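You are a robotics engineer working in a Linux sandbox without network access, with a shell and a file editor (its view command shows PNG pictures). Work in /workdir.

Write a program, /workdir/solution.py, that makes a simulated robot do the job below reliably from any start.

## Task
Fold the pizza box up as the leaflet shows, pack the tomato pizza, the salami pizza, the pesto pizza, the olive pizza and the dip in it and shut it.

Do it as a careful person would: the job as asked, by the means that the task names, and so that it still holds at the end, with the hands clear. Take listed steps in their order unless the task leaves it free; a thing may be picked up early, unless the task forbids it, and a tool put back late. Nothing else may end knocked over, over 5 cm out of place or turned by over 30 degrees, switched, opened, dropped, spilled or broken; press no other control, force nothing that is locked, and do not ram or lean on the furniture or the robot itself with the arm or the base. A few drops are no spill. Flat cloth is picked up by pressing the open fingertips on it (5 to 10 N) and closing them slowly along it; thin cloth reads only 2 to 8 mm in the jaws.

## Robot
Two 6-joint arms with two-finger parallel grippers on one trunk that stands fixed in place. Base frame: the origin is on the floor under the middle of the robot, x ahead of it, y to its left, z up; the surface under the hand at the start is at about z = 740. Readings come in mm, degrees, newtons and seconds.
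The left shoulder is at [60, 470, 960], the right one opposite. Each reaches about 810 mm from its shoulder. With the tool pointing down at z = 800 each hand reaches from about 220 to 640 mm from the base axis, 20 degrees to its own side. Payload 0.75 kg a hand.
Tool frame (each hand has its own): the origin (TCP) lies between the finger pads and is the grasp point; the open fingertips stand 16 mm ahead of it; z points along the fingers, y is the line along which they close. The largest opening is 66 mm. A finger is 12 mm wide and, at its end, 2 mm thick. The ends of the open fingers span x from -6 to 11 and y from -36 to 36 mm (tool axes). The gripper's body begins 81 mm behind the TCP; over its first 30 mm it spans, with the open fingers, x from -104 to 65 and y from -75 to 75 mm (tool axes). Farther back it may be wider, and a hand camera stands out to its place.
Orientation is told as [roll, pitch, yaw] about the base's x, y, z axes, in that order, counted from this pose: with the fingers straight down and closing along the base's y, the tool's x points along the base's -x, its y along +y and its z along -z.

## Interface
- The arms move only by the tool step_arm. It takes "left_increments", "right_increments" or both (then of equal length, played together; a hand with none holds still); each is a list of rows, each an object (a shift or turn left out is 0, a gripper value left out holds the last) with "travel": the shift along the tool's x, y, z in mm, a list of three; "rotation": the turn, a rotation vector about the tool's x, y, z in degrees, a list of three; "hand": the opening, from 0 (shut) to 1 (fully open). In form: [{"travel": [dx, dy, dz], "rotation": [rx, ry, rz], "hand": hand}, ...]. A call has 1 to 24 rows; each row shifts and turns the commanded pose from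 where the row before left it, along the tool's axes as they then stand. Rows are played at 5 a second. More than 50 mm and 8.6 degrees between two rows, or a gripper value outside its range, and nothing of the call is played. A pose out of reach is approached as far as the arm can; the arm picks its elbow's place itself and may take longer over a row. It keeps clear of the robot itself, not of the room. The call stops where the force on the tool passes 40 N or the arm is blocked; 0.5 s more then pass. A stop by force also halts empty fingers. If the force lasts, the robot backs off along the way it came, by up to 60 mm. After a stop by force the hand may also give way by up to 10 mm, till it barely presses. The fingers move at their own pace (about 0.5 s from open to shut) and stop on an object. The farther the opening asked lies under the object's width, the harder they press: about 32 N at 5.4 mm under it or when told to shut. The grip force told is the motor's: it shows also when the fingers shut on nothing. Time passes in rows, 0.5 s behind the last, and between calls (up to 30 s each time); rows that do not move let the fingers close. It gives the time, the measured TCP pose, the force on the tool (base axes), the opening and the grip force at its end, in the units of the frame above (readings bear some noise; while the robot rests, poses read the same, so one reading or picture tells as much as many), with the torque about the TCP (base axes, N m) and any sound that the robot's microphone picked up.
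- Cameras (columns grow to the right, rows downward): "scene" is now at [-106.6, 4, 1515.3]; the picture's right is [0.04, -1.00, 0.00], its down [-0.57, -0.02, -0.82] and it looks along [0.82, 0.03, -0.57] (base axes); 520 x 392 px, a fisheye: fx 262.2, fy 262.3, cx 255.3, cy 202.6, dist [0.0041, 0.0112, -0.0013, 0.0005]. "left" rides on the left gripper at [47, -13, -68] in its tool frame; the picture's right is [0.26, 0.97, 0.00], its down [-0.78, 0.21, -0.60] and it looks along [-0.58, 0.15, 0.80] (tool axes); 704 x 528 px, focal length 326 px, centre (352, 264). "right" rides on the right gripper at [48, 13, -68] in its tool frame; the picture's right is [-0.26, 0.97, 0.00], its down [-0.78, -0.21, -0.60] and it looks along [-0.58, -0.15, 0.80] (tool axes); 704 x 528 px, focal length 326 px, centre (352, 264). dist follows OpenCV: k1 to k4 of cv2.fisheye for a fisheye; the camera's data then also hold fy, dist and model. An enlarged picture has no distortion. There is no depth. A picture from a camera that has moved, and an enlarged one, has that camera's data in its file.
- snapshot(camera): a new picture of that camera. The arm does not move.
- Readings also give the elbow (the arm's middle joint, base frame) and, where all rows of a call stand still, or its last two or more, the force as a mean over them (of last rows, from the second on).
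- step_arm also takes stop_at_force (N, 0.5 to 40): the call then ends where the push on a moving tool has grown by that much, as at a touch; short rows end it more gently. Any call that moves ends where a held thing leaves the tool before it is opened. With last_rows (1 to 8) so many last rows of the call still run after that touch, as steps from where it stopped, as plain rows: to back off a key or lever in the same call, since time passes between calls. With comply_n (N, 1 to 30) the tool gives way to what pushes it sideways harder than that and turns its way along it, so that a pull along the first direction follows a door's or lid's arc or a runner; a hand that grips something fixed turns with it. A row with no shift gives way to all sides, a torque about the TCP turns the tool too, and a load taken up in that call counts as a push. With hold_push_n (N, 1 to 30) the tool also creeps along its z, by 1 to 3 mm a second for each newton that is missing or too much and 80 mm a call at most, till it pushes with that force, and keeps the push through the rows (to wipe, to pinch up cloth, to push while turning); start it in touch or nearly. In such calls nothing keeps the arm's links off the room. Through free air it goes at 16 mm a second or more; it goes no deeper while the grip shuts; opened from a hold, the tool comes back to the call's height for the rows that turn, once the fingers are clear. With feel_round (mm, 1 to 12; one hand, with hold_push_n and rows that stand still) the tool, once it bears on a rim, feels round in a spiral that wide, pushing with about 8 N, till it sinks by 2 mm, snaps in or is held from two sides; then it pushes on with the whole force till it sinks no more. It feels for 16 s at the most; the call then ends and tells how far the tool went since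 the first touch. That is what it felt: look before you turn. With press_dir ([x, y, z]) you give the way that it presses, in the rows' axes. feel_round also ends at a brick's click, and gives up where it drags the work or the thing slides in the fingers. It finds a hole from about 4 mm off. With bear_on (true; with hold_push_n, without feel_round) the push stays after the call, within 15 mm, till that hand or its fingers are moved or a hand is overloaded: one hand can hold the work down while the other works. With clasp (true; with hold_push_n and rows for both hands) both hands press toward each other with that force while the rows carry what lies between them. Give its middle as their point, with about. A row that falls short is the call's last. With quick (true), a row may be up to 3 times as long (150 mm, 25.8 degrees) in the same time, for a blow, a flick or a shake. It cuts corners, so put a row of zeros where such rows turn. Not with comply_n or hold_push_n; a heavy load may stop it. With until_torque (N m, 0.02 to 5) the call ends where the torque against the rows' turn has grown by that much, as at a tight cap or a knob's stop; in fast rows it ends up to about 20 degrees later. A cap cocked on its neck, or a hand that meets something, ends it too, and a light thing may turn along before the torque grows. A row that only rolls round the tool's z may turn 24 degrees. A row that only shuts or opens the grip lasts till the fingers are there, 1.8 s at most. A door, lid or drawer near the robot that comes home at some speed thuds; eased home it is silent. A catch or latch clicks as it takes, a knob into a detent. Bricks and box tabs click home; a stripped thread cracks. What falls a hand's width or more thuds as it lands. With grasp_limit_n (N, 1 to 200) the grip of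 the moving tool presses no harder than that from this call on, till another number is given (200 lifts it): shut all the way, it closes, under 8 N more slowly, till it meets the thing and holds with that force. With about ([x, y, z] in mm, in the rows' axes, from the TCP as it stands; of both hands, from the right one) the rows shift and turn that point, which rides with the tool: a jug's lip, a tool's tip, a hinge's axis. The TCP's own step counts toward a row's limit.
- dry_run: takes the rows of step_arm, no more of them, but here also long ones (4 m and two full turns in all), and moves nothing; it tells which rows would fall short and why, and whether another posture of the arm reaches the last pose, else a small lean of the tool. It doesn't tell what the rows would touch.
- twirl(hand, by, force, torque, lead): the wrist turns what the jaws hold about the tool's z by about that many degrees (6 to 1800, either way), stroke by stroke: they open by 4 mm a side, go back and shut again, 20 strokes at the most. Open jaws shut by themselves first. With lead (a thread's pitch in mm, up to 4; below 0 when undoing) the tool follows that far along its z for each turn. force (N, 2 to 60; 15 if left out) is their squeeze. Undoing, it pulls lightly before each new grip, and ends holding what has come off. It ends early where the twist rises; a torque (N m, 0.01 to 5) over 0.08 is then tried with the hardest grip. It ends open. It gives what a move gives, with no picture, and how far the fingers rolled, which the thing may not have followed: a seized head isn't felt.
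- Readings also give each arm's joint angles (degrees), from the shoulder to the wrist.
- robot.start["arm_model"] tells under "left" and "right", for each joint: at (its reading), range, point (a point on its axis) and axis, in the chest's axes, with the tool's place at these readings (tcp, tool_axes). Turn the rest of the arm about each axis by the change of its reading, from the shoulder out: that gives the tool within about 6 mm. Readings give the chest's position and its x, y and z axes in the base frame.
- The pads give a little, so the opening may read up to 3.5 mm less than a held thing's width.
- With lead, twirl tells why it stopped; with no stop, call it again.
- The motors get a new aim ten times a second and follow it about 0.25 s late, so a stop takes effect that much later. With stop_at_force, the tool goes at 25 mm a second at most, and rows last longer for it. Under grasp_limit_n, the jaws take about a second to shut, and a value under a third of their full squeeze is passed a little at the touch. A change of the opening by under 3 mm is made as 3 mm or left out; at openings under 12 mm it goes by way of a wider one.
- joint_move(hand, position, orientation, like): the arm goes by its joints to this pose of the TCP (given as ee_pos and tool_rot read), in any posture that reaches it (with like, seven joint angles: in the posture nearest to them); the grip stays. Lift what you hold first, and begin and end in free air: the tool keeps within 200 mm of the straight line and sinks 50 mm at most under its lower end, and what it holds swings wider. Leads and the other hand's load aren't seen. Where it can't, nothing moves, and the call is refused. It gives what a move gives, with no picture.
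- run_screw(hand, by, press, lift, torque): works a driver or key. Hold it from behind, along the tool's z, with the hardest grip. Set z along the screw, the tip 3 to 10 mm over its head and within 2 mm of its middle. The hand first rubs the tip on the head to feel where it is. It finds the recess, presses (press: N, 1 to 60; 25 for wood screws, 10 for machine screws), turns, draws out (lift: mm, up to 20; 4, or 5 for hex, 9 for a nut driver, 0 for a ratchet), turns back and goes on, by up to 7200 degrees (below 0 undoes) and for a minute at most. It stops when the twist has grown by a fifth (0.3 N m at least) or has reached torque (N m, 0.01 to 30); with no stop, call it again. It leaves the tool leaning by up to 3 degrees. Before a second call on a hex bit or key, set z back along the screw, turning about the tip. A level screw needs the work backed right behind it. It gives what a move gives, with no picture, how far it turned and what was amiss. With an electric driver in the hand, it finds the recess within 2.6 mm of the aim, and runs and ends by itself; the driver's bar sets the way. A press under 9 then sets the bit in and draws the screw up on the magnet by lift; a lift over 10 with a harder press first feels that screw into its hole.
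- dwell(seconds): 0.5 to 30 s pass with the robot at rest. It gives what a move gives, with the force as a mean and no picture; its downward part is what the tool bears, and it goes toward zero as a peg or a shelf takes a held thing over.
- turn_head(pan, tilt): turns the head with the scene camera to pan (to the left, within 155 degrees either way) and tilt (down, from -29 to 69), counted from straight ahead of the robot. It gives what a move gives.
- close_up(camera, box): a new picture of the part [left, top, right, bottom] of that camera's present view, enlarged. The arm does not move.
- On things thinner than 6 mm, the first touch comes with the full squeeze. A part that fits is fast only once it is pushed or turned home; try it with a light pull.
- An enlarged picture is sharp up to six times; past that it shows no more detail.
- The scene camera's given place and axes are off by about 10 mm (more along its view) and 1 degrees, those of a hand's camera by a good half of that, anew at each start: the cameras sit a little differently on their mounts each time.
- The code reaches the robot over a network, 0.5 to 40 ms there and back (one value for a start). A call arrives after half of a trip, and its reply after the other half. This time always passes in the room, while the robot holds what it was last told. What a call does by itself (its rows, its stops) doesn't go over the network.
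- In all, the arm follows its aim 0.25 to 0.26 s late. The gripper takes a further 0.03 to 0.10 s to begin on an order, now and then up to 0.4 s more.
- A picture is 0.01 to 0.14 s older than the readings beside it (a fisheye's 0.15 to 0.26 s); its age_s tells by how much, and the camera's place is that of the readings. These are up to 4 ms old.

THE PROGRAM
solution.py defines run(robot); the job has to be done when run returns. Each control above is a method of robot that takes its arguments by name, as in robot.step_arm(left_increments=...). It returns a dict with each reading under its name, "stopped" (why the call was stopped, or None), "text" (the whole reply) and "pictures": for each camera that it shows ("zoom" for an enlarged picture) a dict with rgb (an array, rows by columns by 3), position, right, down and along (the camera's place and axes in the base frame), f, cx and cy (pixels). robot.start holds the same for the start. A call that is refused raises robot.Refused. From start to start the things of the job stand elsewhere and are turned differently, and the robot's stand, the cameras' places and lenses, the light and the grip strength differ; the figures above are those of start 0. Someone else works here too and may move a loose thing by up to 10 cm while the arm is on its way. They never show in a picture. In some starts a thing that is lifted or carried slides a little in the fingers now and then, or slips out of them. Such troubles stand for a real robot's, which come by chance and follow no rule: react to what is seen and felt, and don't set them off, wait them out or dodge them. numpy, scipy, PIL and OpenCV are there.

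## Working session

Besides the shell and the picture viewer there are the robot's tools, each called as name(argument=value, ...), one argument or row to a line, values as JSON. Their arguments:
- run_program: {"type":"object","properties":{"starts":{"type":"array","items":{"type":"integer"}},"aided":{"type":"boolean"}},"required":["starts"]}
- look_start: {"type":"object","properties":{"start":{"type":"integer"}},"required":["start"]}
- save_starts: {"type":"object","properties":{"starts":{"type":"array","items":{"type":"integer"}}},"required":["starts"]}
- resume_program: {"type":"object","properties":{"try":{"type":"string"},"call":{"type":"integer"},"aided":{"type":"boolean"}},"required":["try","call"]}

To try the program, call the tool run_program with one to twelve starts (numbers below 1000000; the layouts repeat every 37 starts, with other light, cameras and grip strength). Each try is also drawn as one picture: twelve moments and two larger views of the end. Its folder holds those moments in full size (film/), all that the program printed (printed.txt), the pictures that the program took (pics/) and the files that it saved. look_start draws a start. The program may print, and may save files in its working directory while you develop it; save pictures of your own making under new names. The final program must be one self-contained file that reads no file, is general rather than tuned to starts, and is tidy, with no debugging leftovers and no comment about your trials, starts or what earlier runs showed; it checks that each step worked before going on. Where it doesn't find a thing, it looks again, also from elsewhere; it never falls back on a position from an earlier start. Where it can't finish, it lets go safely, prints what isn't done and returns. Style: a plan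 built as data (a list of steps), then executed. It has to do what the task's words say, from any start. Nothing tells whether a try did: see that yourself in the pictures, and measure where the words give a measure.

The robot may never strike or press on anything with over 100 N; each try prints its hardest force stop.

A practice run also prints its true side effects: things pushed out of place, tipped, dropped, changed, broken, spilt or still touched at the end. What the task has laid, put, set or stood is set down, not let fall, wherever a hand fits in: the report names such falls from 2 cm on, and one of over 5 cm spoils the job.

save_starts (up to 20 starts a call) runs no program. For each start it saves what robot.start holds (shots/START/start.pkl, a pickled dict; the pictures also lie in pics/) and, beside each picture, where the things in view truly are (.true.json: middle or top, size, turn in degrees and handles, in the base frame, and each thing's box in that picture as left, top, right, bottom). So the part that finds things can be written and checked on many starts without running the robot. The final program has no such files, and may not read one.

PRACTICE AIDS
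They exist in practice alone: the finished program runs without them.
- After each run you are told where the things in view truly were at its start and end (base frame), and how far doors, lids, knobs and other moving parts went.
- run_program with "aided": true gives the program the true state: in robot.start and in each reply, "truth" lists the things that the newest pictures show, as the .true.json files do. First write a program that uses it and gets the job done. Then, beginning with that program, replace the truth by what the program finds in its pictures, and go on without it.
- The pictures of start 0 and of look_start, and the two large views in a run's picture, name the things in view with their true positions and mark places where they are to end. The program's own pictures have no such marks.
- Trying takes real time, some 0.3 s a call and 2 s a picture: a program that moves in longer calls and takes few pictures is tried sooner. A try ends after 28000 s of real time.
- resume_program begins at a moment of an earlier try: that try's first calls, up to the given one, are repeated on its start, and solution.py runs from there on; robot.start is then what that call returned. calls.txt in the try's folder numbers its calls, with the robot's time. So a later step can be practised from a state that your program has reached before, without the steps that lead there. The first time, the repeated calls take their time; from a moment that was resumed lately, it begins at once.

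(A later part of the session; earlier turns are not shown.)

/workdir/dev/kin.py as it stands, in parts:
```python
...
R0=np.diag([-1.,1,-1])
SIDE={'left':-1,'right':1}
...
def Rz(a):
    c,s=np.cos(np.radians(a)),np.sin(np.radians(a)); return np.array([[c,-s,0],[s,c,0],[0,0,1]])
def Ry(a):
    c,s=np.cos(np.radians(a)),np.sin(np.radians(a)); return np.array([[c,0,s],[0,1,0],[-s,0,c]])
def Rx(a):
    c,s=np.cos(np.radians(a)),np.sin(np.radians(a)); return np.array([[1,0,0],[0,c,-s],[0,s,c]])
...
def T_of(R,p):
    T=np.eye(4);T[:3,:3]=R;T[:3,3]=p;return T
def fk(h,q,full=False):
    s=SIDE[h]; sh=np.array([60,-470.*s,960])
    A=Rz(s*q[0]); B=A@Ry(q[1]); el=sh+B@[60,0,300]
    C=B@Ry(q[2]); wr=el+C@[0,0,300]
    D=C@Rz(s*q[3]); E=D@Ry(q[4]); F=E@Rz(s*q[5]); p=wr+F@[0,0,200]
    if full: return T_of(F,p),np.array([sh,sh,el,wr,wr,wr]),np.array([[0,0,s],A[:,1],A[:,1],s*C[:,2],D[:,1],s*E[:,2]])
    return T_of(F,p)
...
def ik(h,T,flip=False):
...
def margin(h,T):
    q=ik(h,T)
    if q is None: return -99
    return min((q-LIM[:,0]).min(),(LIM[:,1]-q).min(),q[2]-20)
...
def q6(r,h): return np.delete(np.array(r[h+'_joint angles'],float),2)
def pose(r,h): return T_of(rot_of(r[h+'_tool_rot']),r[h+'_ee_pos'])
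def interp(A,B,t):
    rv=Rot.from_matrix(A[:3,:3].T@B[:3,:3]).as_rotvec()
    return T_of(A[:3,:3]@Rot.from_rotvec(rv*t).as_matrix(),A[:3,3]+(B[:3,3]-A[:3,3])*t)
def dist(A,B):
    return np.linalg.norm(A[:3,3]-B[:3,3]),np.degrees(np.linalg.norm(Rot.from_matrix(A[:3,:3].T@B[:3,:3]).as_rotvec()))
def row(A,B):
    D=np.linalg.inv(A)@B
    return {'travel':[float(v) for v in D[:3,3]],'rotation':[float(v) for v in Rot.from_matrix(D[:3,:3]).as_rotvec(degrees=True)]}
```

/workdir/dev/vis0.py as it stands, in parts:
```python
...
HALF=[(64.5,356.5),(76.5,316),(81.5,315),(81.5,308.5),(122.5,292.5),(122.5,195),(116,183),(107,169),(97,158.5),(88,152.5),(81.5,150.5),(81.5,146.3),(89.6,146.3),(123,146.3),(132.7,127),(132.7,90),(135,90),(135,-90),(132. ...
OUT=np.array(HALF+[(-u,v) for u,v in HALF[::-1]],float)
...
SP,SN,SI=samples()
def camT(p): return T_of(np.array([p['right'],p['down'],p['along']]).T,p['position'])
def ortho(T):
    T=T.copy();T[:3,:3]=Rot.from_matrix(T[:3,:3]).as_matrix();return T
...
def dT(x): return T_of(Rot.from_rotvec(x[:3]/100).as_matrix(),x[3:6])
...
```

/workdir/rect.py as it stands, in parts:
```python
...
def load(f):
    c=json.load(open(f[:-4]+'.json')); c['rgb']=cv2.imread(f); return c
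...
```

View /workdir/m.png

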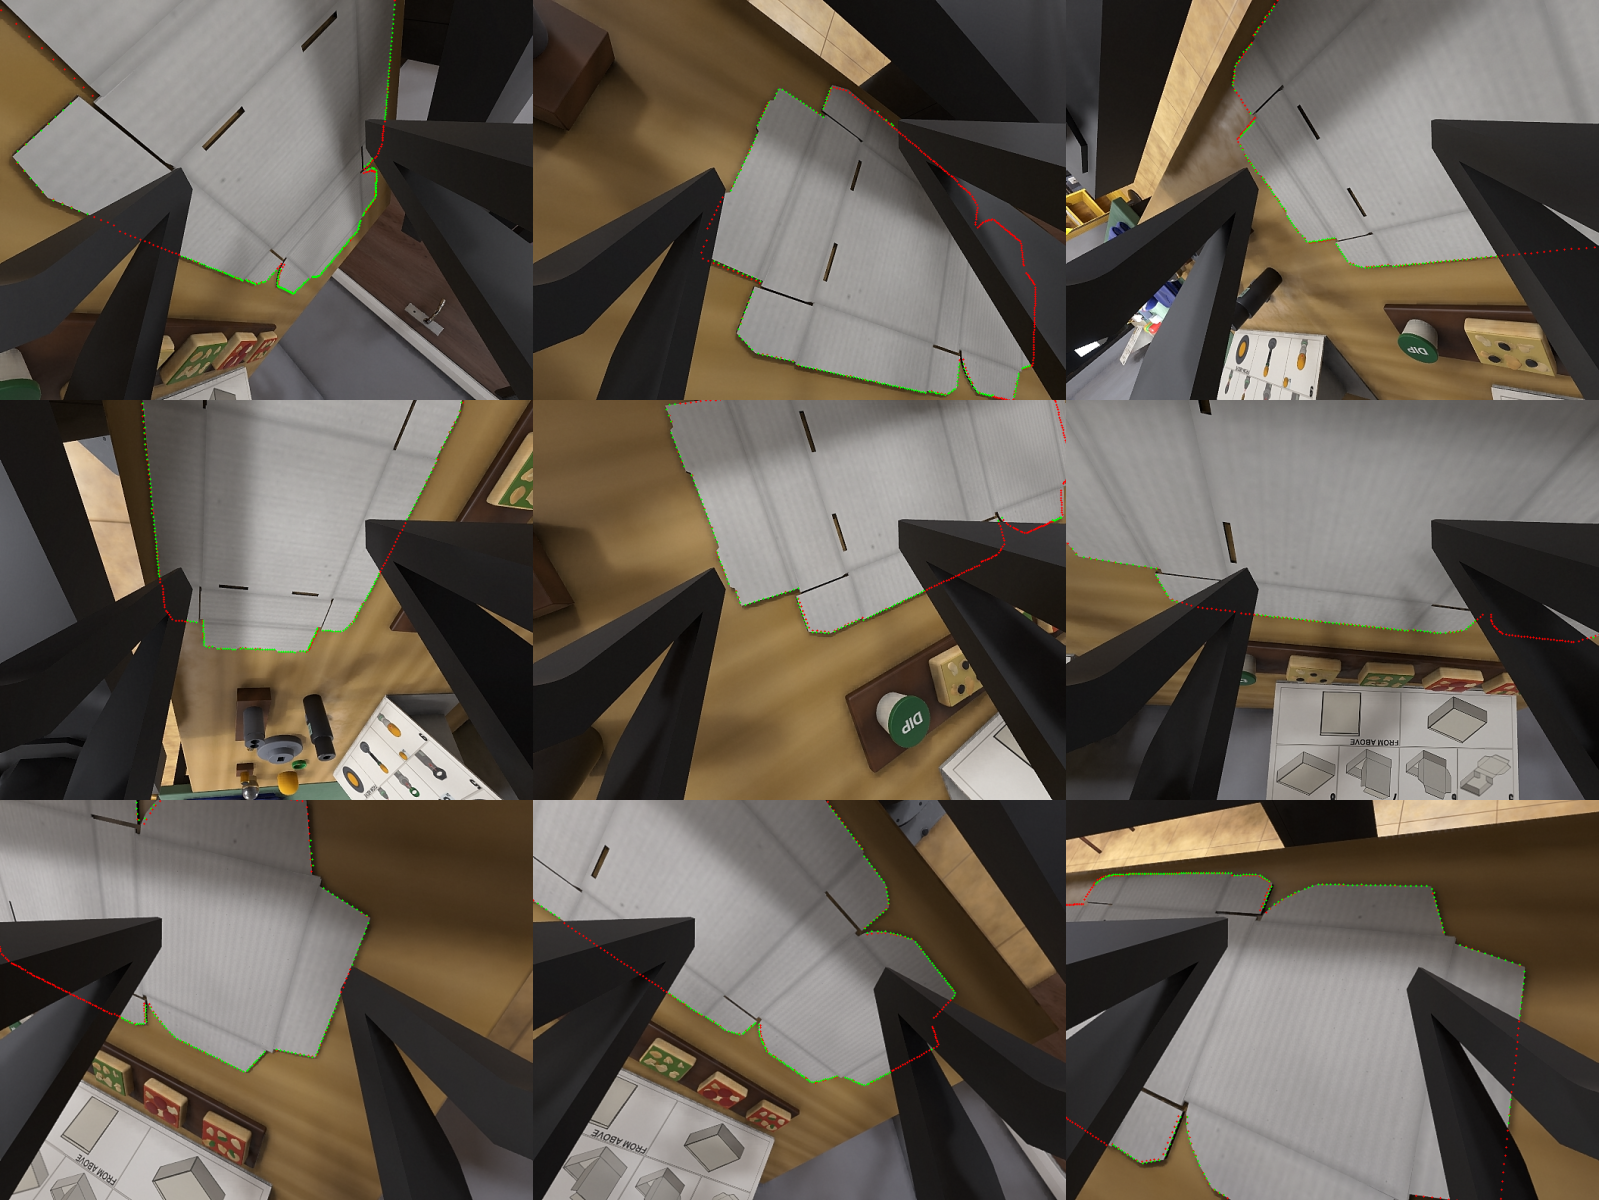

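```bash
cd /workdir; cat > cal2.py <<'E'
import sys,pickle;sys.path.insert(0,'dev')
from vis0 import *
import vis0
np.set_printoptions(precision=2,suppress=True,linewidth=200)
out=[o for o in pickle.load(open('cal0.pkl','rb')) if o[4]]
b=np.load('poses20.npy')[0]; TB=T_of(Rz(np.degrees(b[2])),[b[0],b[1],740]); TBi=np.linalg.inv(TB)
# free poses + segment offsets + intrinsics
nseg=len(OUT); half=lambda i: i if i<len(HALF) else (2*len(HALF)-2-i if i<nseg-1 else len(HALF))
segs=np.array([half(i) for i in SI])
def res(Tc,p,e,so,intr):
    P,m,n,i,_=e
    P=P+np.c_[SN[i]*so[segs[i]][:,None],0*i]
    q=(P-Tc[:3,3])@Tc[:3,:3]; x=q[:,:2]/q[:,2:]
    x=x*(1+intr[0]/100+intr[3]/100*(x**2).sum(1,keepdims=True))*p['f']+[p['cx']+intr[1],p['cy']+intr[2]]
    return ((x-m)*n).sum(1)
N=len(out)
def f(x):
    so=x[:len(HALF)+1]; I=x[30:38].reshape(2,4); r=[]
    for k,(h,rd,p,Ct,e) in enumerate(out):
        r.append(res(TBi@Ct@dT(x[38+6*k:44+6*k]),p,e,so,I[int(h=='left')]))
    # gauge: known crease-related sizes
    return np.r_[np.concatenate(r),so*0.5,x[30:38]*0.01]
from scipy.sparse import lil_matrix
n=len(f(np.zeros(38+6*N))); S=lil_matrix((n,38+6*N)); S[:,:38]=1; a=0
for k,o in enumerate(out): S[a:a+len(o[4][0]),38+6*k:44+6*k]=1; a+=len(o[4][0])
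R=least_squares(f,np.zeros(38+6*N),loss='soft_l1',f_scale=0.3,jac_sparsity=S,x_scale='jac',max_nfev=40)
print('med',np.median(abs(R.fun)),R.x[30:38])
for i in range(len(HALF)): 
    if (segs==i).any(): print(OUT[i],OUT[i+1],R.x[i].round(2))
print(R.x[len(HALF)])
pickle.dump((R.x,[ (o[0],o[1],o[2],o[3]@dT(R.x[38+6*k:44+6*k]),o[4]) for k,o in enumerate(out)]),open('cal0b.pkl','wb'))
E
time python3 cal2.py
cat > cal3.py <<'E'
import sys,pickle;sys.path.insert(0,'dev')
from vis0 import *
np.set_printoptions(precision=2,suppress=True,linewidth=200)
X,out=pickle.load(open('cal0b.pkl','rb'))
def grav(h,q):
    T,P,A=fk(h,q,True)
    c=[(P[1]+P[2])/2,(P[2]+P[3])/2,T[:3,3]-110*T[:3,2]-10*T[:3,0]]; m=[0.8,0.9,0.9]
    return np.array([sum(np.cross((c[k]-P[j])/1000,[0,0,-9.8*m[k]])@A[j] for k in range(3) if j<=[1,2,5][k]) for j in range(6)])
for hh in SIDE:
  D=[o for o in out if o[0]==hh]
  for mode in range(4):
    def f(x):
        r=[]
        for h,rd,p,Ct,e in D:
            q=q6(rd,h); g=grav(h,q); M=pose(rd,h); mount=np.linalg.inv(M)@ortho(camT(p))
            dq=x[:6]+(mode>0)*x[12:18]*g+(mode>1)*x[18:24]*np.tanh(g/0.1)
            C=T_of(Rot.from_rotvec(x[24:27]/100).as_matrix(),x[27:30]*1)@fk(h,q+dq)@np.linalg.inv(fk(h,q))@M@mount@dT(x[6:12]) if mode>2 else fk(h,q+dq)@np.linalg.inv(fk(h,q))@M@mount@dT(x[6:12])
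            E=np.linalg.inv(C)@Ct; tip=np.linalg.inv(mount)[:3,3]
            r.append(np.r_[Rot.from_matrix(E[:3,:3]).as_rotvec(degrees=True)*3,C[:3,:3]@(E[:3,:3]@tip+E[:3,3]-tip)])
        return np.r_[np.ravel(r),x*0.1]
    R=least_squares(f,np.zeros(30),loss='soft_l1')
    E=R.fun[:-30].reshape(-1,6)
    print(hh,mode,'rms',np.sqrt((E**2).mean(0)),'\n',R.x.reshape(-1,6)[:2+mode])
  print(E)
E
python3 cal3.py
```

```text
med 0.11358900170961575 [ 0.18  0.08  0.57  0.03 -0.21  0.26 -0.26 -0.  ]
[ 64.5 356.5] [ 76.5 316. ] 0.62
[ 81.5 308.5] [122.5 292.5] -0.08
[122.5 292.5] [122.5 195. ] 1.34
[122.5 195. ] [116. 183.] 1.74
[116. 183.] [107. 169.] 2.37
[107. 169.] [ 97.  158.5] 3.04
[ 97.  158.5] [ 88.  152.5] 3.39
[ 89.6 146.3] [123.  146.3] -0.36
[123.  146.3] [132.7 127. ] 1.08
[132.7 127. ] [132.7  90. ] 1.7
[135.  90.] [135. -90.] 1.34
[132.7 -90. ] [ 132.7 -129. ] 1.72
[ 132.7 -129. ] [ 123.  -148.5] 1.09
[ 123.  -148.5] [  89.6 -148.5] -0.43
[  84.5 -142.5] [  81.5 -197. ] -0.62
[  81.5 -197. ] [  66. -197.] -0.69
[  64.  -200.3] [  32.  -200.3] -0.99
[  30. -197.] [ -30. -197.] -0.67
-0.17253466322191774
left 0 rms [1.   0.87 1.11 0.87 1.21 0.78] 
 [[-0.52 -0.43  0.35  1.16 -0.06 -1.37]
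 [ 0.02  2.38 -1.51  1.49  1.17 10.71]]
left 1 rms [0.85 0.8  1.04 0.88 1.09 0.73] 
 [[-0.58 -0.33  0.47  1.37  0.2  -1.16]
 [-0.18  1.71 -0.97  1.66  0.8  11.47]
 [-0.   -0.02 -0.06  1.01  0.5   8.56]]
left 2 rms [0.84 0.79 1.05 0.88 1.09 0.73] 
 [[-0.58 -0.17  0.24  1.38  0.21 -1.18]
 [-0.19  1.71 -1.    1.64  0.78 11.49]
 [ 0.   -0.02 -0.06  0.92  0.68  0.47]
 [-0.   -0.17  0.24  0.04 -0.05  0.96]]
left 3 rms [0.65 0.73 0.97 0.85 1.08 0.63] 
 [[ 0.35 -0.1  -0.14  1.13 -0.13 -0.96]
 [-0.43  1.43 -0.85  1.89 -0.22 12.24]
 [ 0.   -0.04  0.2   1.12  0.85  0.03]
 [ 0.   -0.1  -0.14  0.01 -0.07  0.8 ]
 [-0.18  0.88  1.49 -0.56 -2.2   5.23]]
[[-0.29 -0.13 -0.13  0.95  1.44  0.53]
 [ 0.42  0.12  0.06  0.35 -0.63 -1.04]
 [ 0.56  1.47  0.45 -0.39 -2.35  0.91]
 [-0.22  0.57 -0.11 -0.03 -0.06 -0.03]
 [-0.27  0.72 -1.01  0.05 -0.29 -0.49]
 [ 0.46  1.08  0.17  0.11 -0.83  0.85]
 [-0.04 -0.74  0.19 -0.61  1.51 -0.78]
 [-0.56  0.42  0.72 -0.94 -0.37 -0.01]
 [-0.53  0.07 -0.97  0.59 -0.15 -0.3 ]
 [ 1.05  0.53  1.11 -3.02  0.62  0.55]
 [-0.27 -0.98  1.04  0.55  0.21 -0.33]
 [ 0.47 -0.07 -1.12 -0.34  0.27 -0.09]
 [ 0.13 -1.09  0.24 -0.23 -1.01  0.02]
 [-0.43 -0.4   0.66  1.16  0.87  0.01]
 [-0.77  1.08 -1.33  0.3   0.49 -0.2 ]
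 [-1.33  0.36 -1.29 -0.32 -0.94 -0.47]
 [ 1.11 -1.02  1.3  -0.4  -0.25 -0.14]
 [ 0.74 -0.16  0.54  0.95 -0.24  0.75]
 [ 0.46 -1.13 -2.46 -0.68  1.61  1.41]
 [-0.28  0.37  1.25  0.51 -2.33 -1.28]
 [-1.22 -0.52 -1.01  0.12  1.75  0.37]
 [ 0.63 -0.49 -0.09 -0.16  0.23  0.05]]
right 0 rms [0.62 0.66 1.38 0.85 0.84 0.65] 
 [[ 0.65  0.25 -0.49 -1.52  0.35 -2.17]
 [ 0.59 -0.45  0.89 -2.23  1.91  7.48]]
right 1 rms [0.61 0.54 1.22 0.88 0.82 0.64] 
 [[ 0.63  0.47 -0.21 -1.44  0.61 -2.48]
 [ 0.54 -0.49  1.22 -2.01  1.67  7.75]
 [ 0.   -0.03 -0.12  0.42  0.52  5.74]]
right 2 rms [0.58 0.58 1.16 0.83 0.81 0.66] 
 [[ 0.6   0.23 -0.04 -1.39  0.6  -2.17]
 [ 0.5  -0.13  0.77 -2.14  1.6   7.94]
 [-0.   -0.02 -0.16  0.63  1.38  2.05]
 [ 0.    0.23 -0.04 -0.02 -0.34  0.44]]
right 3 rms [0.54 0.54 1.11 0.72 0.69 0.63] 
 [[ 0.76 -0.2  -0.05 -1.52  0.62 -1.89]
 [ 0.42  0.19  0.2  -2.33  1.79  6.87]
 [-0.    0.02 -0.04  0.63  0.9   2.38]
 [-0.   -0.2  -0.05 -0.01 -0.2   0.5 ]
 [ 0.11  0.4  -0.55 -0.62  3.5  -1.55]]
[[ 0.   -0.18 -0.41 -0.21 -0.28  1.35]
 [ 0.21 -0.44 -1.09 -0.27 -0.79 -0.77]
 [ 0.24  0.23  1.86 -0.04 -0.68  0.15]
 [-0.67  0.43 -0.76 -1.59  0.85  0.37]
 [-0.41 -1.01  0.73 -0.27  0.19 -0.28]
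 [ 0.7   0.32 -0.75  0.61 -1.3  -0.27]
 [ 0.3   1.11 -0.09  0.32  1.77  0.59]
 [-0.81  0.31  1.78 -1.12  0.03 -0.73]
 [-0.46 -0.68  1.08 -0.65  0.45 -0.37]
 [-1.19 -1.04 -1.39 -0.98  0.89 -0.44]
 [-0.05  0.54 -0.76  0.58 -0.03  0.51]
 [-0.02 -0.02  1.01  0.53 -0.45 -0.15]
 [ 0.23  0.66  0.08  0.4   0.6  -0.23]
 [-0.37 -0.08  1.1   0.84  0.49  0.01]
 [ 0.8   0.21 -1.03 -0.21 -1.08  0.13]
 [-0.19  0.26  1.19  0.99  0.22 -0.18]
 [ 0.61  0.04 -1.92 -0.42 -0.08  0.36]
 [ 0.74 -0.42 -1.07  1.21 -0.38 -1.14]
 [-0.55  0.11  0.74  0.12 -0.18  0.69]
 [ 0.07  0.09 -0.75 -0.87  0.09 -0.38]
 [ 0.6  -0.74  1.37  0.48 -0.    1.39]]
real	0m5.866s
user	0m5.922s
sys	0m0.103s
```

```bash
cd /workdir; cat > dev/cal.py <<'E'
from vis0 import *
def tool_true(h,q,x): return fk(h,q+x[:6])
E
cat > cal4.py <<'E'
import sys,pickle,json;sys.path.insert(0,'dev')
from vis0 import *
np.set_printoptions(precision=2,suppress=True,linewidth=200)
X,out=pickle.load(open('cal0b.pkl','rb'))
CAL={}
for hh in SIDE:
    D=[o for o in out if o[0]==hh]
    mounts=[np.linalg.inv(pose(rd,h))@ortho(camT(p)) for h,rd,p,Ct,e in D]
    mount=T_of(Rot.from_matrix([m[:3,:3] for m in mounts]).mean().as_matrix(),np.mean([m[:3,3] for m in mounts],0))
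    print(mount)
    def f(x):
        r=[]
        for h,rd,p,Ct,e in D:
            q=ik(h,pose(rd,h))
            C=T_of(Rot.from_rotvec(x[12:15]/100).as_matrix(),x[15:18])@fk(h,q+x[:6])@mount@dT(x[6:12])
            E=np.linalg.inv(C)@Ct; tip=np.linalg.inv(mount)[:3,3]
            r.append(np.r_[Rot.from_matrix(E[:3,:3]).as_rotvec(degrees=True)*3,C[:3,:3]@(E[:3,:3]@tip+E[:3,3]-tip)])
        return np.r_[np.ravel(r),x[:12]*0.1,x[12:]*1]
    R=least_squares(f,np.zeros(18),loss='soft_l1'); print(R.x,np.sqrt((R.fun[:-18].reshape(-1,6)**2).mean(0)))
    CAL[hh]=dict(dq=R.x[:6],mount=mount@dT(R.x[6:12]),base=T_of(Rot.from_rotvec(R.x[12:15]/100).as_matrix(),R.x[15:18]))
    print(CAL[hh]['mount'][:3,3])
pickle.dump(CAL,open('dev/cal_start0.pkl','wb'))
def ray(h,px,y,p=dict(f=325.9,cx=352,cy=264)):
    M=CAL[h]['mount']; d=M[:3,:3]@[(px[0]-p['cx'])/p['f'],(px[1]-p['cy'])/p['f'],1]; return M[:3,3]+d*(y-M[1,3])/d[1]
z1=json.load(open('runs/006_start0/pics/011_zoom.json'));z2=json.load(open('runs/006_start0/pics/012_zoom.json'))
s=1.1
for px in [(365,292),(414,382),(398,480),(125,480)]: print(ray('right',np.array(px)*s,-33,z1))
for px in [(280,156),(282,273),(407,480),(640,257),(397,328)]: print(ray('right',np.array(px)*s,33,z2))
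for px in [(484,158),(484,191),(704,528),(704,226),(240,222),(254,249),(200,528),(0,377)]: print(px,ray('right',px,33 if px[0]>352 else -33))
E
python3 cal4.py
```

```text
[[  0.26  -0.78  -0.58  47.53]
 [  0.97   0.21   0.15 -12.69]
 [  0.    -0.6    0.8  -68.33]
 [  0.     0.     0.     1.  ]]
[ 0.25 -0.85  0.48  1.1  -0.12 -0.24 -0.26  1.4  -0.08  2.26  0.42 11.22  0.01  0.72  1.09 -0.13  0.18  0.6 ] [0.81 0.77 0.89 0.76 1.08 0.66]
[ 41.31  -8.7  -59.57]
[[ -0.26  -0.78  -0.58  47.83]
 [  0.97  -0.2   -0.15  12.88]
 [  0.    -0.6    0.8  -68.36]
 [  0.     0.     0.     1.  ]]
[ 1.02 -0.23 -0.21 -1.61  0.37 -1.82  0.54  0.06  0.35 -2.72  1.75  7.63 -0.18  0.49 -0.79 -0.19  0.42 -0.49] [0.58 0.63 1.2  0.6  0.63 0.57]
[ 42.77   8.72 -63.29]
[  8.05 -33.    17.09]
[ -1.82 -33.    17.24]
[ -4.72 -33.     6.3 ]
[ 15.91 -33.   -18.16]
[ 8.72 33.   16.53]
[-1.46 33.   16.9 ]
[-4.85 33.   -7.91]
[ 19.56  33.   -26.34]
[ 5.28 33.   -5.45]
(484, 158) [ 9.31 33.   15.36]
(484, 191) [ 0.18 33.   16.07]
(704, 528) [ -6.94  33.   -52.44]
(704, 226) [ 22.63  33.   -40.18]
(240, 222) [  7.65 -33.    17.36]
(254, 249) [ -1.61 -33.    17.14]
(200, 528) [-15.86 -33.   -45.64]
(0, 377) [ 24.18 -33.   -43.48]
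```

```bash
cd /workdir; cat > fr.py <<'E'
import sys,pickle,re;sys.path.insert(0,'dev')
from kin import *
np.set_printoptions(precision=2,suppress=True,linewidth=200)
log=pickle.load(open('runs/007_start0/calib.pkl','rb'))
L=[l for l in open('runs/007_start0/printed.txt') if 'dq' in l]
def grav(h,q):
    T,P,A=fk(h,q,True)
    c=[(P[1]+P[2])/2,(P[2]+P[3])/2,T[:3,3]-110*T[:3,2]-10*T[:3,0]]; m=[0.8,0.9,0.9]
    return np.array([sum(np.cross((c[k]-P[j])/1000,[0,0,-9.8*m[k]])@A[j] for k in range(3) if j<=[1,2,5][k]) for j in range(6)])
L=L[1:23]+L[24:46]
rows=[];prev=None
for l,(h,r,p) in zip(L,log):
    dq=np.array(re.search(r'dq \[(.*?)\]',l).group(1).split(),float); q=q6(r,h)
    T,P,A=fk(h,q,True); F=np.array(r[h+'_force']);M=np.array(r[h+'_wrist_torque'])
    tau=np.array([A[j]@(M+np.cross((T[:3,3]-P[j])/1000,F)) for j in range(6)])
    if prev is not None and prev[0]==h: rows.append((dq,tau,grav(h,q),q-prev[1]))
    prev=(h,q)
dq,tau,g,mv=[np.array(a) for a in zip(*rows)]
for j in range(6):
    A=np.c_[tau[:,j],g[:,j],np.ones(len(g))]; c=np.linalg.lstsq(A,dq[:,j],rcond=None)[0]; print(j,'dq=tau,g,1',c,(A@c-dq[:,j]).std())
import matplotlib
E
python3 fr.py; cat >> fr.py <<'E'
E
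sed -i 's/import matplotlib//' fr.py; cat >> fr.py <<'E'
for j in (1,2):
  print(j)
  for k in np.argsort(np.sign(mv[:,j])*100+g[:,j]): print(np.array([mv[k,j],g[k,j],dq[k,j],tau[k,j]]),end='; ')
E
python3 fr.py | tail -3
```

```text
0 dq=tau,g,1 [ 0.07  0.   -0.06] 0.24588838933799906
1 dq=tau,g,1 [ 0.11 -0.35  2.83] 0.9456939705309418
2 dq=tau,g,1 [ 0.4   0.51 -1.82] 0.30631152213793617
3 dq=tau,g,1 [ 0.59 -0.48  0.13] 0.36451717780660403
4 dq=tau,g,1 [-0.4   0.04  0.09] 0.35742547007562475
5 dq=tau,g,1 [ 5.71  5.99 -0.39] 0.4326875621833551
1
[-32.3    4.12   0.7    0.34]; [-48.6    4.76   1.1    0.2 ]; [-25.6    5.28   0.5    0.62]; [-29.9    5.33   1.3    0.22]; [-18.     5.69   1.3    0.34]; [-8.3   5.75  1.8   0.5 ]; [-7.2   5.95  1.7   0.11]; [-25.5    6.08   0.5   -0.14]; [-2.    6.37  1.2   0.82]; [-27.3    6.52   1.5   -0.17]; [-5.6   6.62 -0.6  -0.53]; [-12.     6.74   1.8    0.39]; [-33.2    7.08   1.9    0.42]; [-4.4   7.11  1.5  -0.16]; [-16.3    7.16   2.     0.32]; [-7.6   7.44  0.2  -0.1 ]; [-23.3    7.89   0.2    0.26]; [-13.1    8.3    2.     0.14]; [-10.2    8.34   1.7   -0.4 ]; [-2.7   8.4  -0.5   0.58]; [-17.3    8.5    2.     0.28]; [-5.    9.6  -1.1   0.56]; [ 2.6   6.48 -0.5   0.27]; [11.    6.81 -0.4   0.1 ]; [ 2.9   6.91 -0.6  -0.45]; [ 5.4   7.05 -0.7   0.36]; [28.8   7.28 -0.6   0.29]; [18.5   7.36 -0.8   0.23]; [ 2.3   7.39 -0.2  -0.54]; [ 5.7   7.58 -0.8   0.37]; [ 3.1   7.75 -0.6   0.13]; [ 0.7   7.84 -1.    0.35]; [11.7   7.85 -0.6   0.05]; [30.3   8.22 -1.    0.36]; [14.2   8.3  -0.5   0.53]; [31.4   8.7  -0.8   0.26]; [17.9   8.96 -0.6   0.17]; [16.4   9.36 -1.    0.17]; [41.5   9.43 -0.4   0.75]; [ 4.7   9.48 -0.1   0.78]; [41.8   9.53 -0.2   0.53]; [59.8   9.87 -0.6   0.52]; 2
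[-0.3   2.67  0.1   1.02]; [-16.1    2.77   0.2    1.38]; [-10.5    2.89   0.3    1.1 ]; [-26.8    3.     0.2    1.41]; [-37.9    3.07   0.4    1.06]; [-16.8    3.12  -0.3    1.05]; [-0.5   3.27  0.7   1.24]; [-53.4    3.3   -0.1    1.17]; [-46.4    3.39   0.5    1.37]; [-15.1   3.4   0.4   0.6]; [-2.1   3.42 -0.1   1.5 ]; [-51.8    3.44   0.7    1.37]; [-39.9    3.55   0.5    1.29]; [-9.9   3.58  1.2   1.47]; [-75.5    3.59   0.2    1.41]; [-0.2   3.84  0.2   1.53]; [-28.4    3.85   1.     1.29]; [-92.4    3.9    0.6    1.44]; [-66.2    4.01   1.2    1.51]; [48.8   2.26 -0.9  -0.64]; [37.8   2.57 -0.8  -0.55]; [5.   2.87 0.1  1.27]; [74.9   2.9  -0.8  -0.87]; [88.3   2.93 -0.5  -1.11]; [23.8   2.98 -0.5  -1.1 ]; [43.2   3.   -0.5  -0.96]; [17.1   3.11 -0.3  -1.09]; [ 7.3   3.15 -0.8  -0.52]; [21.9   3.17 -0.9  -1.17]; [40.5   3.19 -0.6  -0.72]; [ 2.1   3.21 -0.8  -0.06]; [ 3.9   3.32  0.4  -0.06]; [19.8   3.35 -0.5  -0.45]; [ 3.4   3.43 -0.5  -1.28]; [1.6  3.49 0.5  0.95]; [57.7   3.52 -0.7  -1.07]; [33.3   3.56 -0.6  -1.03]; [28.    3.58 -0.3  -1.47]; [11.6   3.62  0.5   0.86]; [24.1   3.64  0.7   0.86]; [10.5   3.76 -0.7  -1.22]; [ 2.7   3.8  -0.3  -1.53]; Traceback (most recent call last):
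  File "/workdir/fr.py", line 21, in <module>
    import matplotlib
ModuleNotFoundError: No module named 'matplotlib'
```

```bash
cd /workdir; cat > solution.py <<'E'
import sys,pickle,os,time
sys.path.insert(0,'/workdir/dev')
from kin import *
np.set_printoptions(precision=1,suppress=True,linewidth=200)
def run(robot):
    cmd={h:pose(robot.start,h) for h in SIDE}
    def go(h,T,step=30,**kw):
        d,a=dist(cmd[h],T); n=int(max(d/step,a/7))+1
        P=[interp(cmd[h],T,i/n) for i in range(n+1)]
        rows=[row(P[i],P[i+1]) for i in range(n)]
        for i in range(0,n,24): r=robot.step_arm(**{h+'_increments':rows[i:i+24]},**kw)
        cmd[h]=T
        M=pose(r,h)
        print(r['clock'],T[:3,3],M[:3,3]-T[:3,3],'dq',q6(r,h)-ik(h,T),r[h+'_force'],r['stopped'])
        return r
    go('left',T_of(R0,[300,380,1000]))
    p=np.array([380,-200,820.]); R=Rx(20)@R0
    go('right',T_of(R,p))
    go('right',T_of(R,p));go('right',T_of(R,p))
    for d,n in (([0,0,-3],3),([0,0,3],8),([0,0,-3],6),([3,0,0],4),([-3,0,0],6),([0,3,0],4),([0,-3,0],4)):
        for i in range(n):
            p=p+d; go('right',T_of(R,p))
    for st in (3,10,30):
        go('right',T_of(R,p+[0,0,60]),st);go('right',T_of(R,p+[0,0,60]));go('right',T_of(R,p),st)
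    go('right',T_of(R,[380,-200,785]))
    for i in range(12): go('right',T_of(R,[380,-200,782-3*i]))
E
```

```text
(no output)
```

run_program(
  starts=[0],
)

```text
start 0: the program ran to its end; ended at 59 s after 61 calls; force stops 0; side effects: supper box front is still touched; picture: runs/008_start0/film.png
truly, at the start (base frame, mm): pizza box middle [361.0, -110.0, 741.0], turned -4.0 degrees; tomato pizza middle [613.0, 162.0, 759.0], turned -91.0 degrees; pizza box inside top [361.0, -108.0, 743.0], turned -4.0 degrees; salami pizza middle [606.0, 64.0, 759.0], turned -96.0 degrees; pesto pizza middle [599.0, -34.0, 759.0], turned -92.0 degrees; olive pizza middle [592.0, -131.0, 759.0], turned -97.0 degrees; dip middle [586.0, -222.0, 763.0], turned -94.0 degrees; pizza box lid middle [378.0, 118.0, 741.0], turned to 0.0 degrees (shut 90.0, open 0.0); pizza box left lid wing middle [277.0, 129.0, 741.0], turned to 0.0 degrees (shut 90.0, open 0.0); pizza box front wall middle [352.0, -226.0, 741.0], turned to -0.0 degrees (shut 90.0, open 0.0); pizza box left side middle [250.0, -101.0, 741.0], turned to 0.0 degrees (shut 90.0, open 0.0); pizza box back wall middle [370.0, 7.0, 741.0], turned to -0.0 degrees (shut 90.0, open 0.0); pizza box left front ear middle [241.0, -218.0, 741.0], turned to -0.0 degrees (shut 90.0, open 0.0); pizza box wall top middle [350.0, -254.0, 741.0], turned to -0.0 degrees (shut 90.0, open 0.0); pizza box left back ear middle [259.0, 15.0, 741.0], turned to 0.0 degrees (shut 90.0, open 0.0); pizza box lid flap middle [387.0, 225.0, 741.0], turned to 0.0 degrees (shut 90.0, open 0.0)
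truly, at the end (base frame, mm): pizza box middle [365.0, -105.0, 742.0], turned -5.0 degrees; tomato pizza middle [613.0, 162.0, 759.0], turned -91.0 degrees; pizza box inside top [366.0, -104.0, 743.0], turned -5.0 degrees; salami pizza middle [606.0, 64.0, 759.0], turned -96.0 degrees; pesto pizza middle [599.0, -34.0, 759.0], turned -92.0 degrees; olive pizza middle [592.0, -131.0, 759.0], turned -97.0 degrees; dip middle [586.0, -222.0, 763.0], turned -94.0 degrees; pizza box front wall middle [356.0, -222.0, 741.0], turned to -0.0 degrees (shut 90.0, open 0.0); pizza box wall top middle [354.0, -250.0, 741.0], turned to 0.1 degrees (shut 90.0, open 0.0); pizza box inner wall middle [352.0, -278.0, 742.0], turned to -0.0 degrees (shut 90.0, open 0.0); pizza box right front ear middle [467.0, -231.0, 742.0], turned to 0.0 degrees (shut 90.0, open 0.0); pizza box right side middle [477.0, -114.0, 742.0], turned to 0.0 degrees (shut 90.0, open 0.0); pizza box left front ear middle [245.0, -214.0, 742.0], turned to 0.0 degrees (shut 90.0, open 0.0); pizza box left side middle [254.0, -97.0, 742.0], turned to 0.0 degrees (shut 90.0, open 0.0); pizza box back wall middle [375.0, 11.0, 742.0], turned to -0.0 degrees (shut 90.0, open 0.0); pizza box right back ear middle [486.0, 2.0, 742.0], turned to -0.0 degrees (shut 90.0, open 0.0)
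truly, parts that move: pizza box lid turns from 90 (shut) to 0 (open) degrees: 0 at the start, 0 to 0 on the way, 0 at the end; pizza box left lid wing turns from 90 (shut) to 0 (open) degrees: 0 at the start, 0 to 0 on the way, 0 at the end; pizza box front wall turns from 90 (shut) to 0 (open) degrees: -0 at the start, -0 to -0 on the way, -0 at the end; pizza box left side turns from 90 (shut) to 0 (open) degrees: 0 at the start, 0 to 0 on the way, 0 at the end; pizza box back wall turns from 90 (shut) to 0 (open) degrees: -0 at the start, -0 to -0 on the way, -0 at the end; pizza box left front ear turns from 90 (shut) to 0 (open) degrees: -0 at the start, -0 to -0 on the way, 0 at the end; pizza box wall top turns from 90 (shut) to 0 (open) degrees: -0 at the start, -0 to 0.1 on the way, 0.1 at the end; pizza box left back ear turns from 90 (shut) to 0 (open) degrees: 0 at the start, 0 to 0 on the way, 0 at the end
[ 374. -194.  817.] [-1.   2.1 -4.3] dq [ 0.1  1.  -0.5  0.5  0.1 -0.4] [1.3, 1.5, -1.3] None
31.1 [ 374. -197.  817.] [-1.3  2.  -5.6] dq [ 0.2  1.2 -0.5  0.6  0.1 -0.5] [2.3, 1.9, -0.8] None
31.8 [ 374. -200.  817.] [-1.5  1.2 -6.9] dq [ 0.1  1.3 -0.4  0.5  0.1 -0.4] [2.4, 2.4, -2.0] None
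36.5 [ 374. -200.  877.] [ -4.1  -1.  -10.8] dq [-0.   1.4  0.4  0.7 -0.2 -0.6] [0.1, 0.1, -2.1] None
37.3 [ 374. -200.  877.] [ -3.9  -0.9 -10.5] dq [-0.   1.4  0.3  0.7 -0.2 -0.6] [-0.5, 0.2, -3.1] None
42.0 [ 374. -200.  817.] [2.6 3.6 8.5] dq [-0.  -0.8 -0.4  0.5  0.3 -0.4] [0.0, 0.8, 2.3] None
43.9 [ 374. -200.  877.] [ -4.4  -1.9 -11.3] dq [-0.   1.5  0.4  0.5 -0.1 -0.5] [-0.3, -0.5, -2.2] None
44.7 [ 374. -200.  877.] [ -4.2  -1.8 -11. ] dq [-0.   1.4  0.3  0.4 -0.1 -0.5] [-0.9, 0.3, -2.4] None
46.6 [ 374. -200.  817.] [3.5 3.1 7.8] dq [-0.  -0.7 -0.6  0.   0.4 -0. ] [0.4, 0.7, 1.6] None
47.7 [ 374. -200.  877.] [ -4.4  -1.8 -12.4] dq [-0.   1.6  0.5  0.6 -0.3 -0.6] [-0.5, -0.6, -2.6] None
48.5 [ 374. -200.  877.] [ -4.2  -1.8 -11.7] dq [-0.   1.5  0.4  0.5 -0.2 -0.6] [-0.2, -0.1, -2.2] None
49.6 [ 374. -200.  817.] [3.7 2.6 8. ] dq [-0.  -0.7 -0.6  0.   0.5  0.1] [0.4, 0.3, 1.5] None
50.5 [ 380. -200.  785.] [-1.2  2.3  4.9] dq [ 0.3 -0.6 -0.   0.2  0.3 -0.1] [-1.4, -0.5, 0.8] None
51.2 [ 380. -200.  782.] [-0.8  2.5  5.1] dq [ 0.2 -0.6 -0.   0.2  0.3 -0. ] [-1.8, -1.1, 0.9] None
52.0 [ 380. -200.  779.] [-0.9  2.4  5.2] dq [ 0.2 -0.6 -0.1  0.1  0.4  0.1] [-1.1, -1.5, 1.6] None
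52.7 [ 380. -200.  776.] [-0.8  2.4  5.4] dq [ 0.2 -0.6 -0.1  0.1  0.4  0.1] [-1.5, -0.5, 1.5] None
53.4 [ 380. -200.  773.] [-0.5  2.4  5.6] dq [ 0.2 -0.7 -0.1  0.1  0.5  0.2] [-1.5, -0.3, 0.4] None
54.1 [ 380. -200.  770.] [-0.3  2.5  5.9] dq [ 0.2 -0.6 -0.2  0.1  0.4  0.2] [-1.6, -0.6, 1.7] None
54.9 [ 380. -200.  767.] [-0.3  2.7  5.6] dq [ 0.2 -0.7 -0.2  0.1  0.5  0.2] [-1.0, -1.2, 2.1] None
55.6 [ 380. -200.  764.] [0.  3.  7.5] dq [ 0.2 -0.9 -0.2  0.   0.6  0.3] [-1.6, -2.3, 5.7] None
56.3 [ 380. -200.  761.] [ 0.4  3.4 10.4] dq [ 0.2 -1.3 -0.1  0.   0.8  0.4] [-3.7, -3.9, 12.4] None
57.1 [ 380. -200.  758.] [ 0.9  3.6 13.4] dq [ 0.1 -1.8 -0.1 -0.2  1.1  0.8] [-7.8, -7.3, 18.1] None
57.8 [ 380. -200.  755.] [ 2.   4.4 16.4] dq [ 0.1 -2.1 -0.1 -0.2  1.3  0.9] [-8.2, -7.8, 21.6] None
58.5 [ 380. -200.  752.] [ 3.2  5.  19.6] dq [ 0.1 -2.6 -0.1 -0.1  1.3  1. ] [-9.6, -8.9, 25.8] None
59.2 [ 380. -200.  749.] [ 4.2  5.9 22.7] dq [ 0.1 -3.  -0.1 -0.   1.4  1.2] [-10.4, -8.5, 29.0] None
```

```bash
cd /workdir; cat runs/008_start0/printed.txt | head -50
```

```text
2.5 [ 300.  380. 1000.] [ 0.7 -0.9 -1.9] dq [-0.4  0.8 -0.4  0.7  0.3 -0.6] [3.1, -1.6, 1.4] None
4.9 [ 380. -200.  820.] [1.8 3.3 8.7] dq [ 0.2 -0.8 -0.4  0.   0.4 -0.1] [0.3, 0.5, 2.1] None
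5.6 [ 380. -200.  820.] [1.9 3.2 8.2] dq [ 0.1 -0.7 -0.4  0.5  0.3 -0.5] [0.2, 0.8, 1.7] None
6.3 [ 380. -200.  820.] [2.  3.  7.5] dq [-0.  -0.6 -0.3  0.5  0.2 -0.5] [0.9, 0.3, 1.8] None
7.1 [ 380. -200.  817.] [2.3 3.4 7.9] dq [-0.  -0.7 -0.4  0.6  0.3 -0.6] [0.6, 1.2, 2.4] None
7.8 [ 380. -200.  814.] [2.4 3.3 7.6] dq [-0.  -0.7 -0.4  0.5  0.3 -0.5] [0.4, 0.6, 2.0] None
8.5 [ 380. -200.  811.] [2.4 3.4 8. ] dq [-0.  -0.7 -0.5  0.5  0.3 -0.4] [0.5, 1.1, 2.3] None
9.2 [ 380. -200.  814.] [2.1 3.2 4.7] dq [-0.  -0.3 -0.3  0.8 -0.1 -0.8] [1.7, 1.4, 0.0] None
10.0 [ 380. -200.  817.] [1.  2.2 1.1] dq [-0.   0.2 -0.2  0.8 -0.1 -0.8] [0.9, 1.1, -0.3] None
10.7 [ 380. -200.  820.] [-0.5  1.4 -2. ] dq [-0.   0.6 -0.1  0.8 -0.2 -0.8] [0.8, -0.4, -0.8] None
11.4 [ 380. -200.  823.] [-1.9  0.4 -5.2] dq [-0.   1.  -0.   0.8 -0.2 -0.9] [0.3, 0.1, -1.2] None
12.2 [ 380. -200.  826.] [-3.  -0.3 -8.5] dq [-0.   1.3  0.1  0.8 -0.2 -0.8] [1.1, 0.2, -2.1] None
12.9 [ 380. -200.  829.] [ -3.7  -0.7 -10.9] dq [-0.   1.5  0.2  0.9 -0.3 -0.9] [1.0, 1.1, -2.4] None
13.6 [ 380. -200.  832.] [ -4.4  -1.  -11. ] dq [-0.   1.5  0.3  0.9 -0.2 -0.8] [1.1, 0.2, -2.2] None
14.3 [ 380. -200.  835.] [ -4.4  -1.1 -11.3] dq [-0.   1.5  0.3  0.9 -0.4 -1. ] [-0.1, -0.5, -2.4] None
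15.1 [ 380. -200.  832.] [-4.3 -1.  -8.1] dq [-0.   1.1  0.2  0.7  0.1 -0.6] [0.5, 0.5, -1.6] None
15.8 [ 380. -200.  829.] [-3.4 -0.4 -4.9] dq [-0.   0.7  0.1  0.6  0.2 -0.4] [0.6, 0.2, -1.5] None
16.5 [ 380. -200.  826.] [-1.5  0.5 -1.5] dq [-0.   0.4 -0.   0.5  0.2 -0.3] [0.6, -0.5, 0.2] None
17.3 [ 380. -200.  823.] [-0.7  1.2  1.8] dq [-0.  -0.  -0.1  0.5  0.3 -0.3] [0.6, -0.4, 0.4] None
18.0 [ 380. -200.  820.] [0.7 2.2 5. ] dq [-0.  -0.4 -0.2  0.5  0.2 -0.4] [0.2, 0.1, 1.1] None
18.7 [ 380. -200.  817.] [1.7 3.  7.1] dq [-0.  -0.6 -0.3  0.6  0.3 -0.5] [-0.2, -0.1, 1.1] None
19.4 [ 383. -200.  817.] [-2.   1.9  4.3] dq [ 0.2 -0.7  0.3  0.8 -0.  -0.5] [-1.9, -1.2, 0.8] None
20.2 [ 386. -200.  817.] [-2.   1.6  3.9] dq [ 0.2 -0.6  0.4  0.8 -0.2 -0.5] [-3.5, -2.2, 0.1] None
20.9 [ 389. -200.  817.] [-2.   1.   3.6] dq [ 0.1 -0.6  0.4  0.9 -0.2 -0.6] [-2.9, -2.0, 1.1] None
21.6 [ 392. -200.  817.] [-1.4  1.4  3.5] dq [ 0.1 -0.5  0.4  0.9 -0.2 -0.5] [-3.0, -1.7, 1.0] None
22.4 [ 389. -200.  817.] [1.8 1.4 3.4] dq [-0.2 -0.2 -0.3  0.8  0.1 -0.6] [-0.4, -0.2, 1.3] None
23.1 [ 386. -200.  817.] [2.3 1.3 1.8] dq [-0.2  0.2 -0.6  0.6  0.3 -0.6] [2.6, 0.5, 0.1] None
23.8 [ 383. -200.  817.] [ 1.   0.8 -0.9] dq [-0.2  0.5 -0.5  0.6  0.3 -0.6] [2.2, 0.7, -0.5] None
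24.5 [ 380. -200.  817.] [ 1.   0.7 -2.8] dq [-0.2  0.9 -0.6  0.5  0.3 -0.7] [3.2, 0.7, 0.1] None
25.3 [ 377. -200.  817.] [ 0.1  0.  -5.6] dq [-0.2  1.2 -0.5  0.6  0.3 -0.7] [2.6, 1.4, -1.1] None
26.0 [ 374. -200.  817.] [-0.1  0.  -7.2] dq [-0.2  1.5 -0.6  0.6  0.2 -0.7] [2.6, 1.6, -2.1] None
26.7 [ 374. -197.  817.] [-2.8 -1.2 -7.6] dq [-0.1  1.2 -0.2  0.8  0.2 -0.8] [1.8, 0.0, -1.5] None
27.4 [ 374. -194.  817.] [-3.8 -1.9 -7.5] dq [-0.2  1.   0.2  0.9  0.1 -1. ] [1.0, 0.1, -1.4] None
28.2 [ 374. -191.  817.] [-3.6 -2.5 -6.3] dq [-0.2  0.8  0.4  0.9  0.  -0.9] [-2.0, -0.9, -1.2] None
28.9 [ 374. -188.  817.] [-3.3 -2.  -4.6] dq [-0.2  0.5  0.4  0.9  0.  -0.9] [-2.1, -2.5, -0.9] None
29.6 [ 374. -191.  817.] [-2.4  1.  -4.2] dq [ 0.2  0.8 -0.1  0.6  0.  -0.4] [0.1, 1.2, -1.7] None
30.4 [ 374. -194.  817.] [-1.   2.1 -4.3] dq [ 0.1  1.  -0.5  0.5  0.1 -0.4] [1.3, 1.5, -1.3] None
31.1 [ 374. -197.  817.] [-1.3  2.  -5.6] dq [ 0.2  1.2 -0.5  0.6  0.1 -0.5] [2.3, 1.9, -0.8] None
31.8 [ 374. -200.  817.] [-1.5  1.2 -6.9] dq [ 0.1  1.3 -0.4  0.5  0.1 -0.4] [2.4, 2.4, -2.0] None
36.5 [ 374. -200.  877.] [ -4.1  -1.  -10.8] dq [-0.   1.4  0.4  0.7 -0.2 -0.6] [0.1, 0.1, -2.1] None
37.3 [ 374. -200.  877.] [ -3.9  -0.9 -10.5] dq [-0.   1.4  0.3  0.7 -0.2 -0.6] [-0.5, 0.2, -3.1] None
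42.0 [ 374. -200.  817.] [2.6 3.6 8.5] dq [-0.  -0.8 -0.4  0.5  0.3 -0.4] [0.0, 0.8, 2.3] None
43.9 [ 374. -200.  877.] [ -4.4  -1.9 -11.3] dq [-0.   1.5  0.4  0.5 -0.1 -0.5] [-0.3, -0.5, -2.2] None
44.7 [ 374. -200.  877.] [ -4.2  -1.8 -11. ] dq [-0.   1.4  0.3  0.4 -0.1 -0.5] [-0.9, 0.3, -2.4] None
46.6 [ 374. -200.  817.] [3.5 3.1 7.8] dq [-0.  -0.7 -0.6  0.   0.4 -0. ] [0.4, 0.7, 1.6] None
47.7 [ 374. -200.  877.] [ -4.4  -1.8 -12.4] dq [-0.   1.6  0.5  0.6 -0.3 -0.6] [-0.5, -0.6, -2.6] None
48.5 [ 374. -200.  877.] [ -4.2  -1.8 -11.7] dq [-0.   1.5  0.4  0.5 -0.2 -0.6] [-0.2, -0.1, -2.2] None
49.6 [ 374. -200.  817.] [3.7 2.6 8. ] dq [-0.  -0.7 -0.6  0.   0.5  0.1] [0.4, 0.3, 1.5] None
50.5 [ 380. -200.  785.] [-1.2  2.3  4.9] dq [ 0.3 -0.6 -0.   0.2  0.3 -0.1] [-1.4, -0.5, 0.8] None
51.2 [ 380. -200.  782.] [-0.8  2.5  5.1] dq [ 0.2 -0.6 -0.   0.2  0.3 -0. ] [-1.8, -1.1, 0.9] None
```

```bash
cd /workdir; cat > solution.py <<'E'
import sys,pickle,os,time
sys.path.insert(0,'/workdir/dev')
from kin import *
np.set_printoptions(precision=1,suppress=True,linewidth=200)
def run(robot):
    cmd={h:pose(robot.start,h) for h in SIDE}
    def go(Ts):
        n=max(int(max(dist(cmd[h],T)[0]/40,dist(cmd[h],T)[1]/8))+1 for h,T in Ts.items())
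        rows={h:[row(interp(cmd[h],T,i/n),interp(cmd[h],T,(i+1)/n)) for i in range(n)] for h,T in Ts.items()}
        for i in range(0,n,24): r=robot.step_arm(**{h+'_increments':rows[h][i:i+24] for h in Ts})
        cmd.update(Ts); return r
    rng=np.random.default_rng(1); log=[]
    go({'left':T_of(R0,[300,380,1000]),'right':T_of(R0,[300,-380,1000])})
    for k in range(30):
        Ts={}
        for h,s in SIDE.items():
            while 1:
                R=Rz(rng.uniform(-50,50))@Rx(s*rng.uniform(-20,60))@Ry(rng.uniform(-45,30))@Rz(rng.uniform(-100,100))@R0
                p=np.array([rng.uniform(250,520),-s*rng.uniform(110,330),rng.uniform(860,920)]); T=T_of(R,p)
                w=p-200*R[:,2]
                if margin(h,T)<10 or w[0]<260 or -s*w[1]<150 or abs(ik(h,T)[4])<20 or abs(ik(h,T)[3])>110: continue
                if min(margin(h,interp(cmd[h],T,t)) for t in np.linspace(0,1,10))<5: continue
                break
            Ts[h]=T
        go(Ts); d=rng.choice([-1,1],6)
        for sg in (1,-1):
            rows={};
            for h in SIDE:
                q=ik(h,cmd[h]); P=[fk(h,q+sg*d*np.array([2,3.5,2.5,2.5,2.5,2.5])*i/4) for i in range(5)]
                rows[h]=[row(P[i],P[i+1]) for i in range(4)]; cmd[h]=P[-1]
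            r=robot.step_arm(**{h+'_increments':rows[h] for h in SIDE})
            for h in SIDE: log.append((h,ik(h,cmd[h]),ik(h,pose(r,h)),sg*d,r[h+'_force'],r[h+'_wrist_torque'],r['stopped'],r['text']))
    pickle.dump(log,open('fric.pkl','wb'))
E
cat > fr2.py <<'E'
import sys,pickle,re;sys.path.insert(0,'dev')
from kin import *
np.set_printoptions(precision=2,suppress=True,linewidth=200)
def arms(h,q):
    T,P,A=fk(h,q,True)
    v=[P[2]-P[1],P[3]-P[2],200*T[:3,2],100*T[:3,0]]
    return np.array([[np.cross(v[k]/1000,[0,0,-9.8])@A[j]*(j<=[1,2,5,5][k]) for k in range(4)] for j in range(6)])
for f in sys.argv[1:]:
  log=pickle.load(open(f,'rb'))
  print([l for l in log[5][7].split('\n') if 'short' in l], sum(l[6] is not None for l in log))
  for h in SIDE:
    D=[l for l in log if l[0]==h]
    e=np.array([l[2]-l[1] for l in D]); d=np.array([l[3] for l in D]); G=np.array([arms(h,l[2]) for l in D])
    g=G@[1.9,1.3,0.5,-0.15]
    for j in range(6):
        from scipy.optimize import least_squares
        A=np.c_[d[:,j],d[:,j]*abs(g[:,j]),np.ones(len(d)),G[:,j]]
        c=least_squares(lambda c:np.r_[A@c-e[:,j],c*0.01],np.zeros(7),loss='soft_l1',f_scale=0.1).x
        print(h,j,c,'res',np.std(A@c-e[:,j]).round(2),np.median(abs(A@c-e[:,j])).round(2),'g',abs(g[:,j]).mean().round(2))
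E
```

```text
(no output)
```

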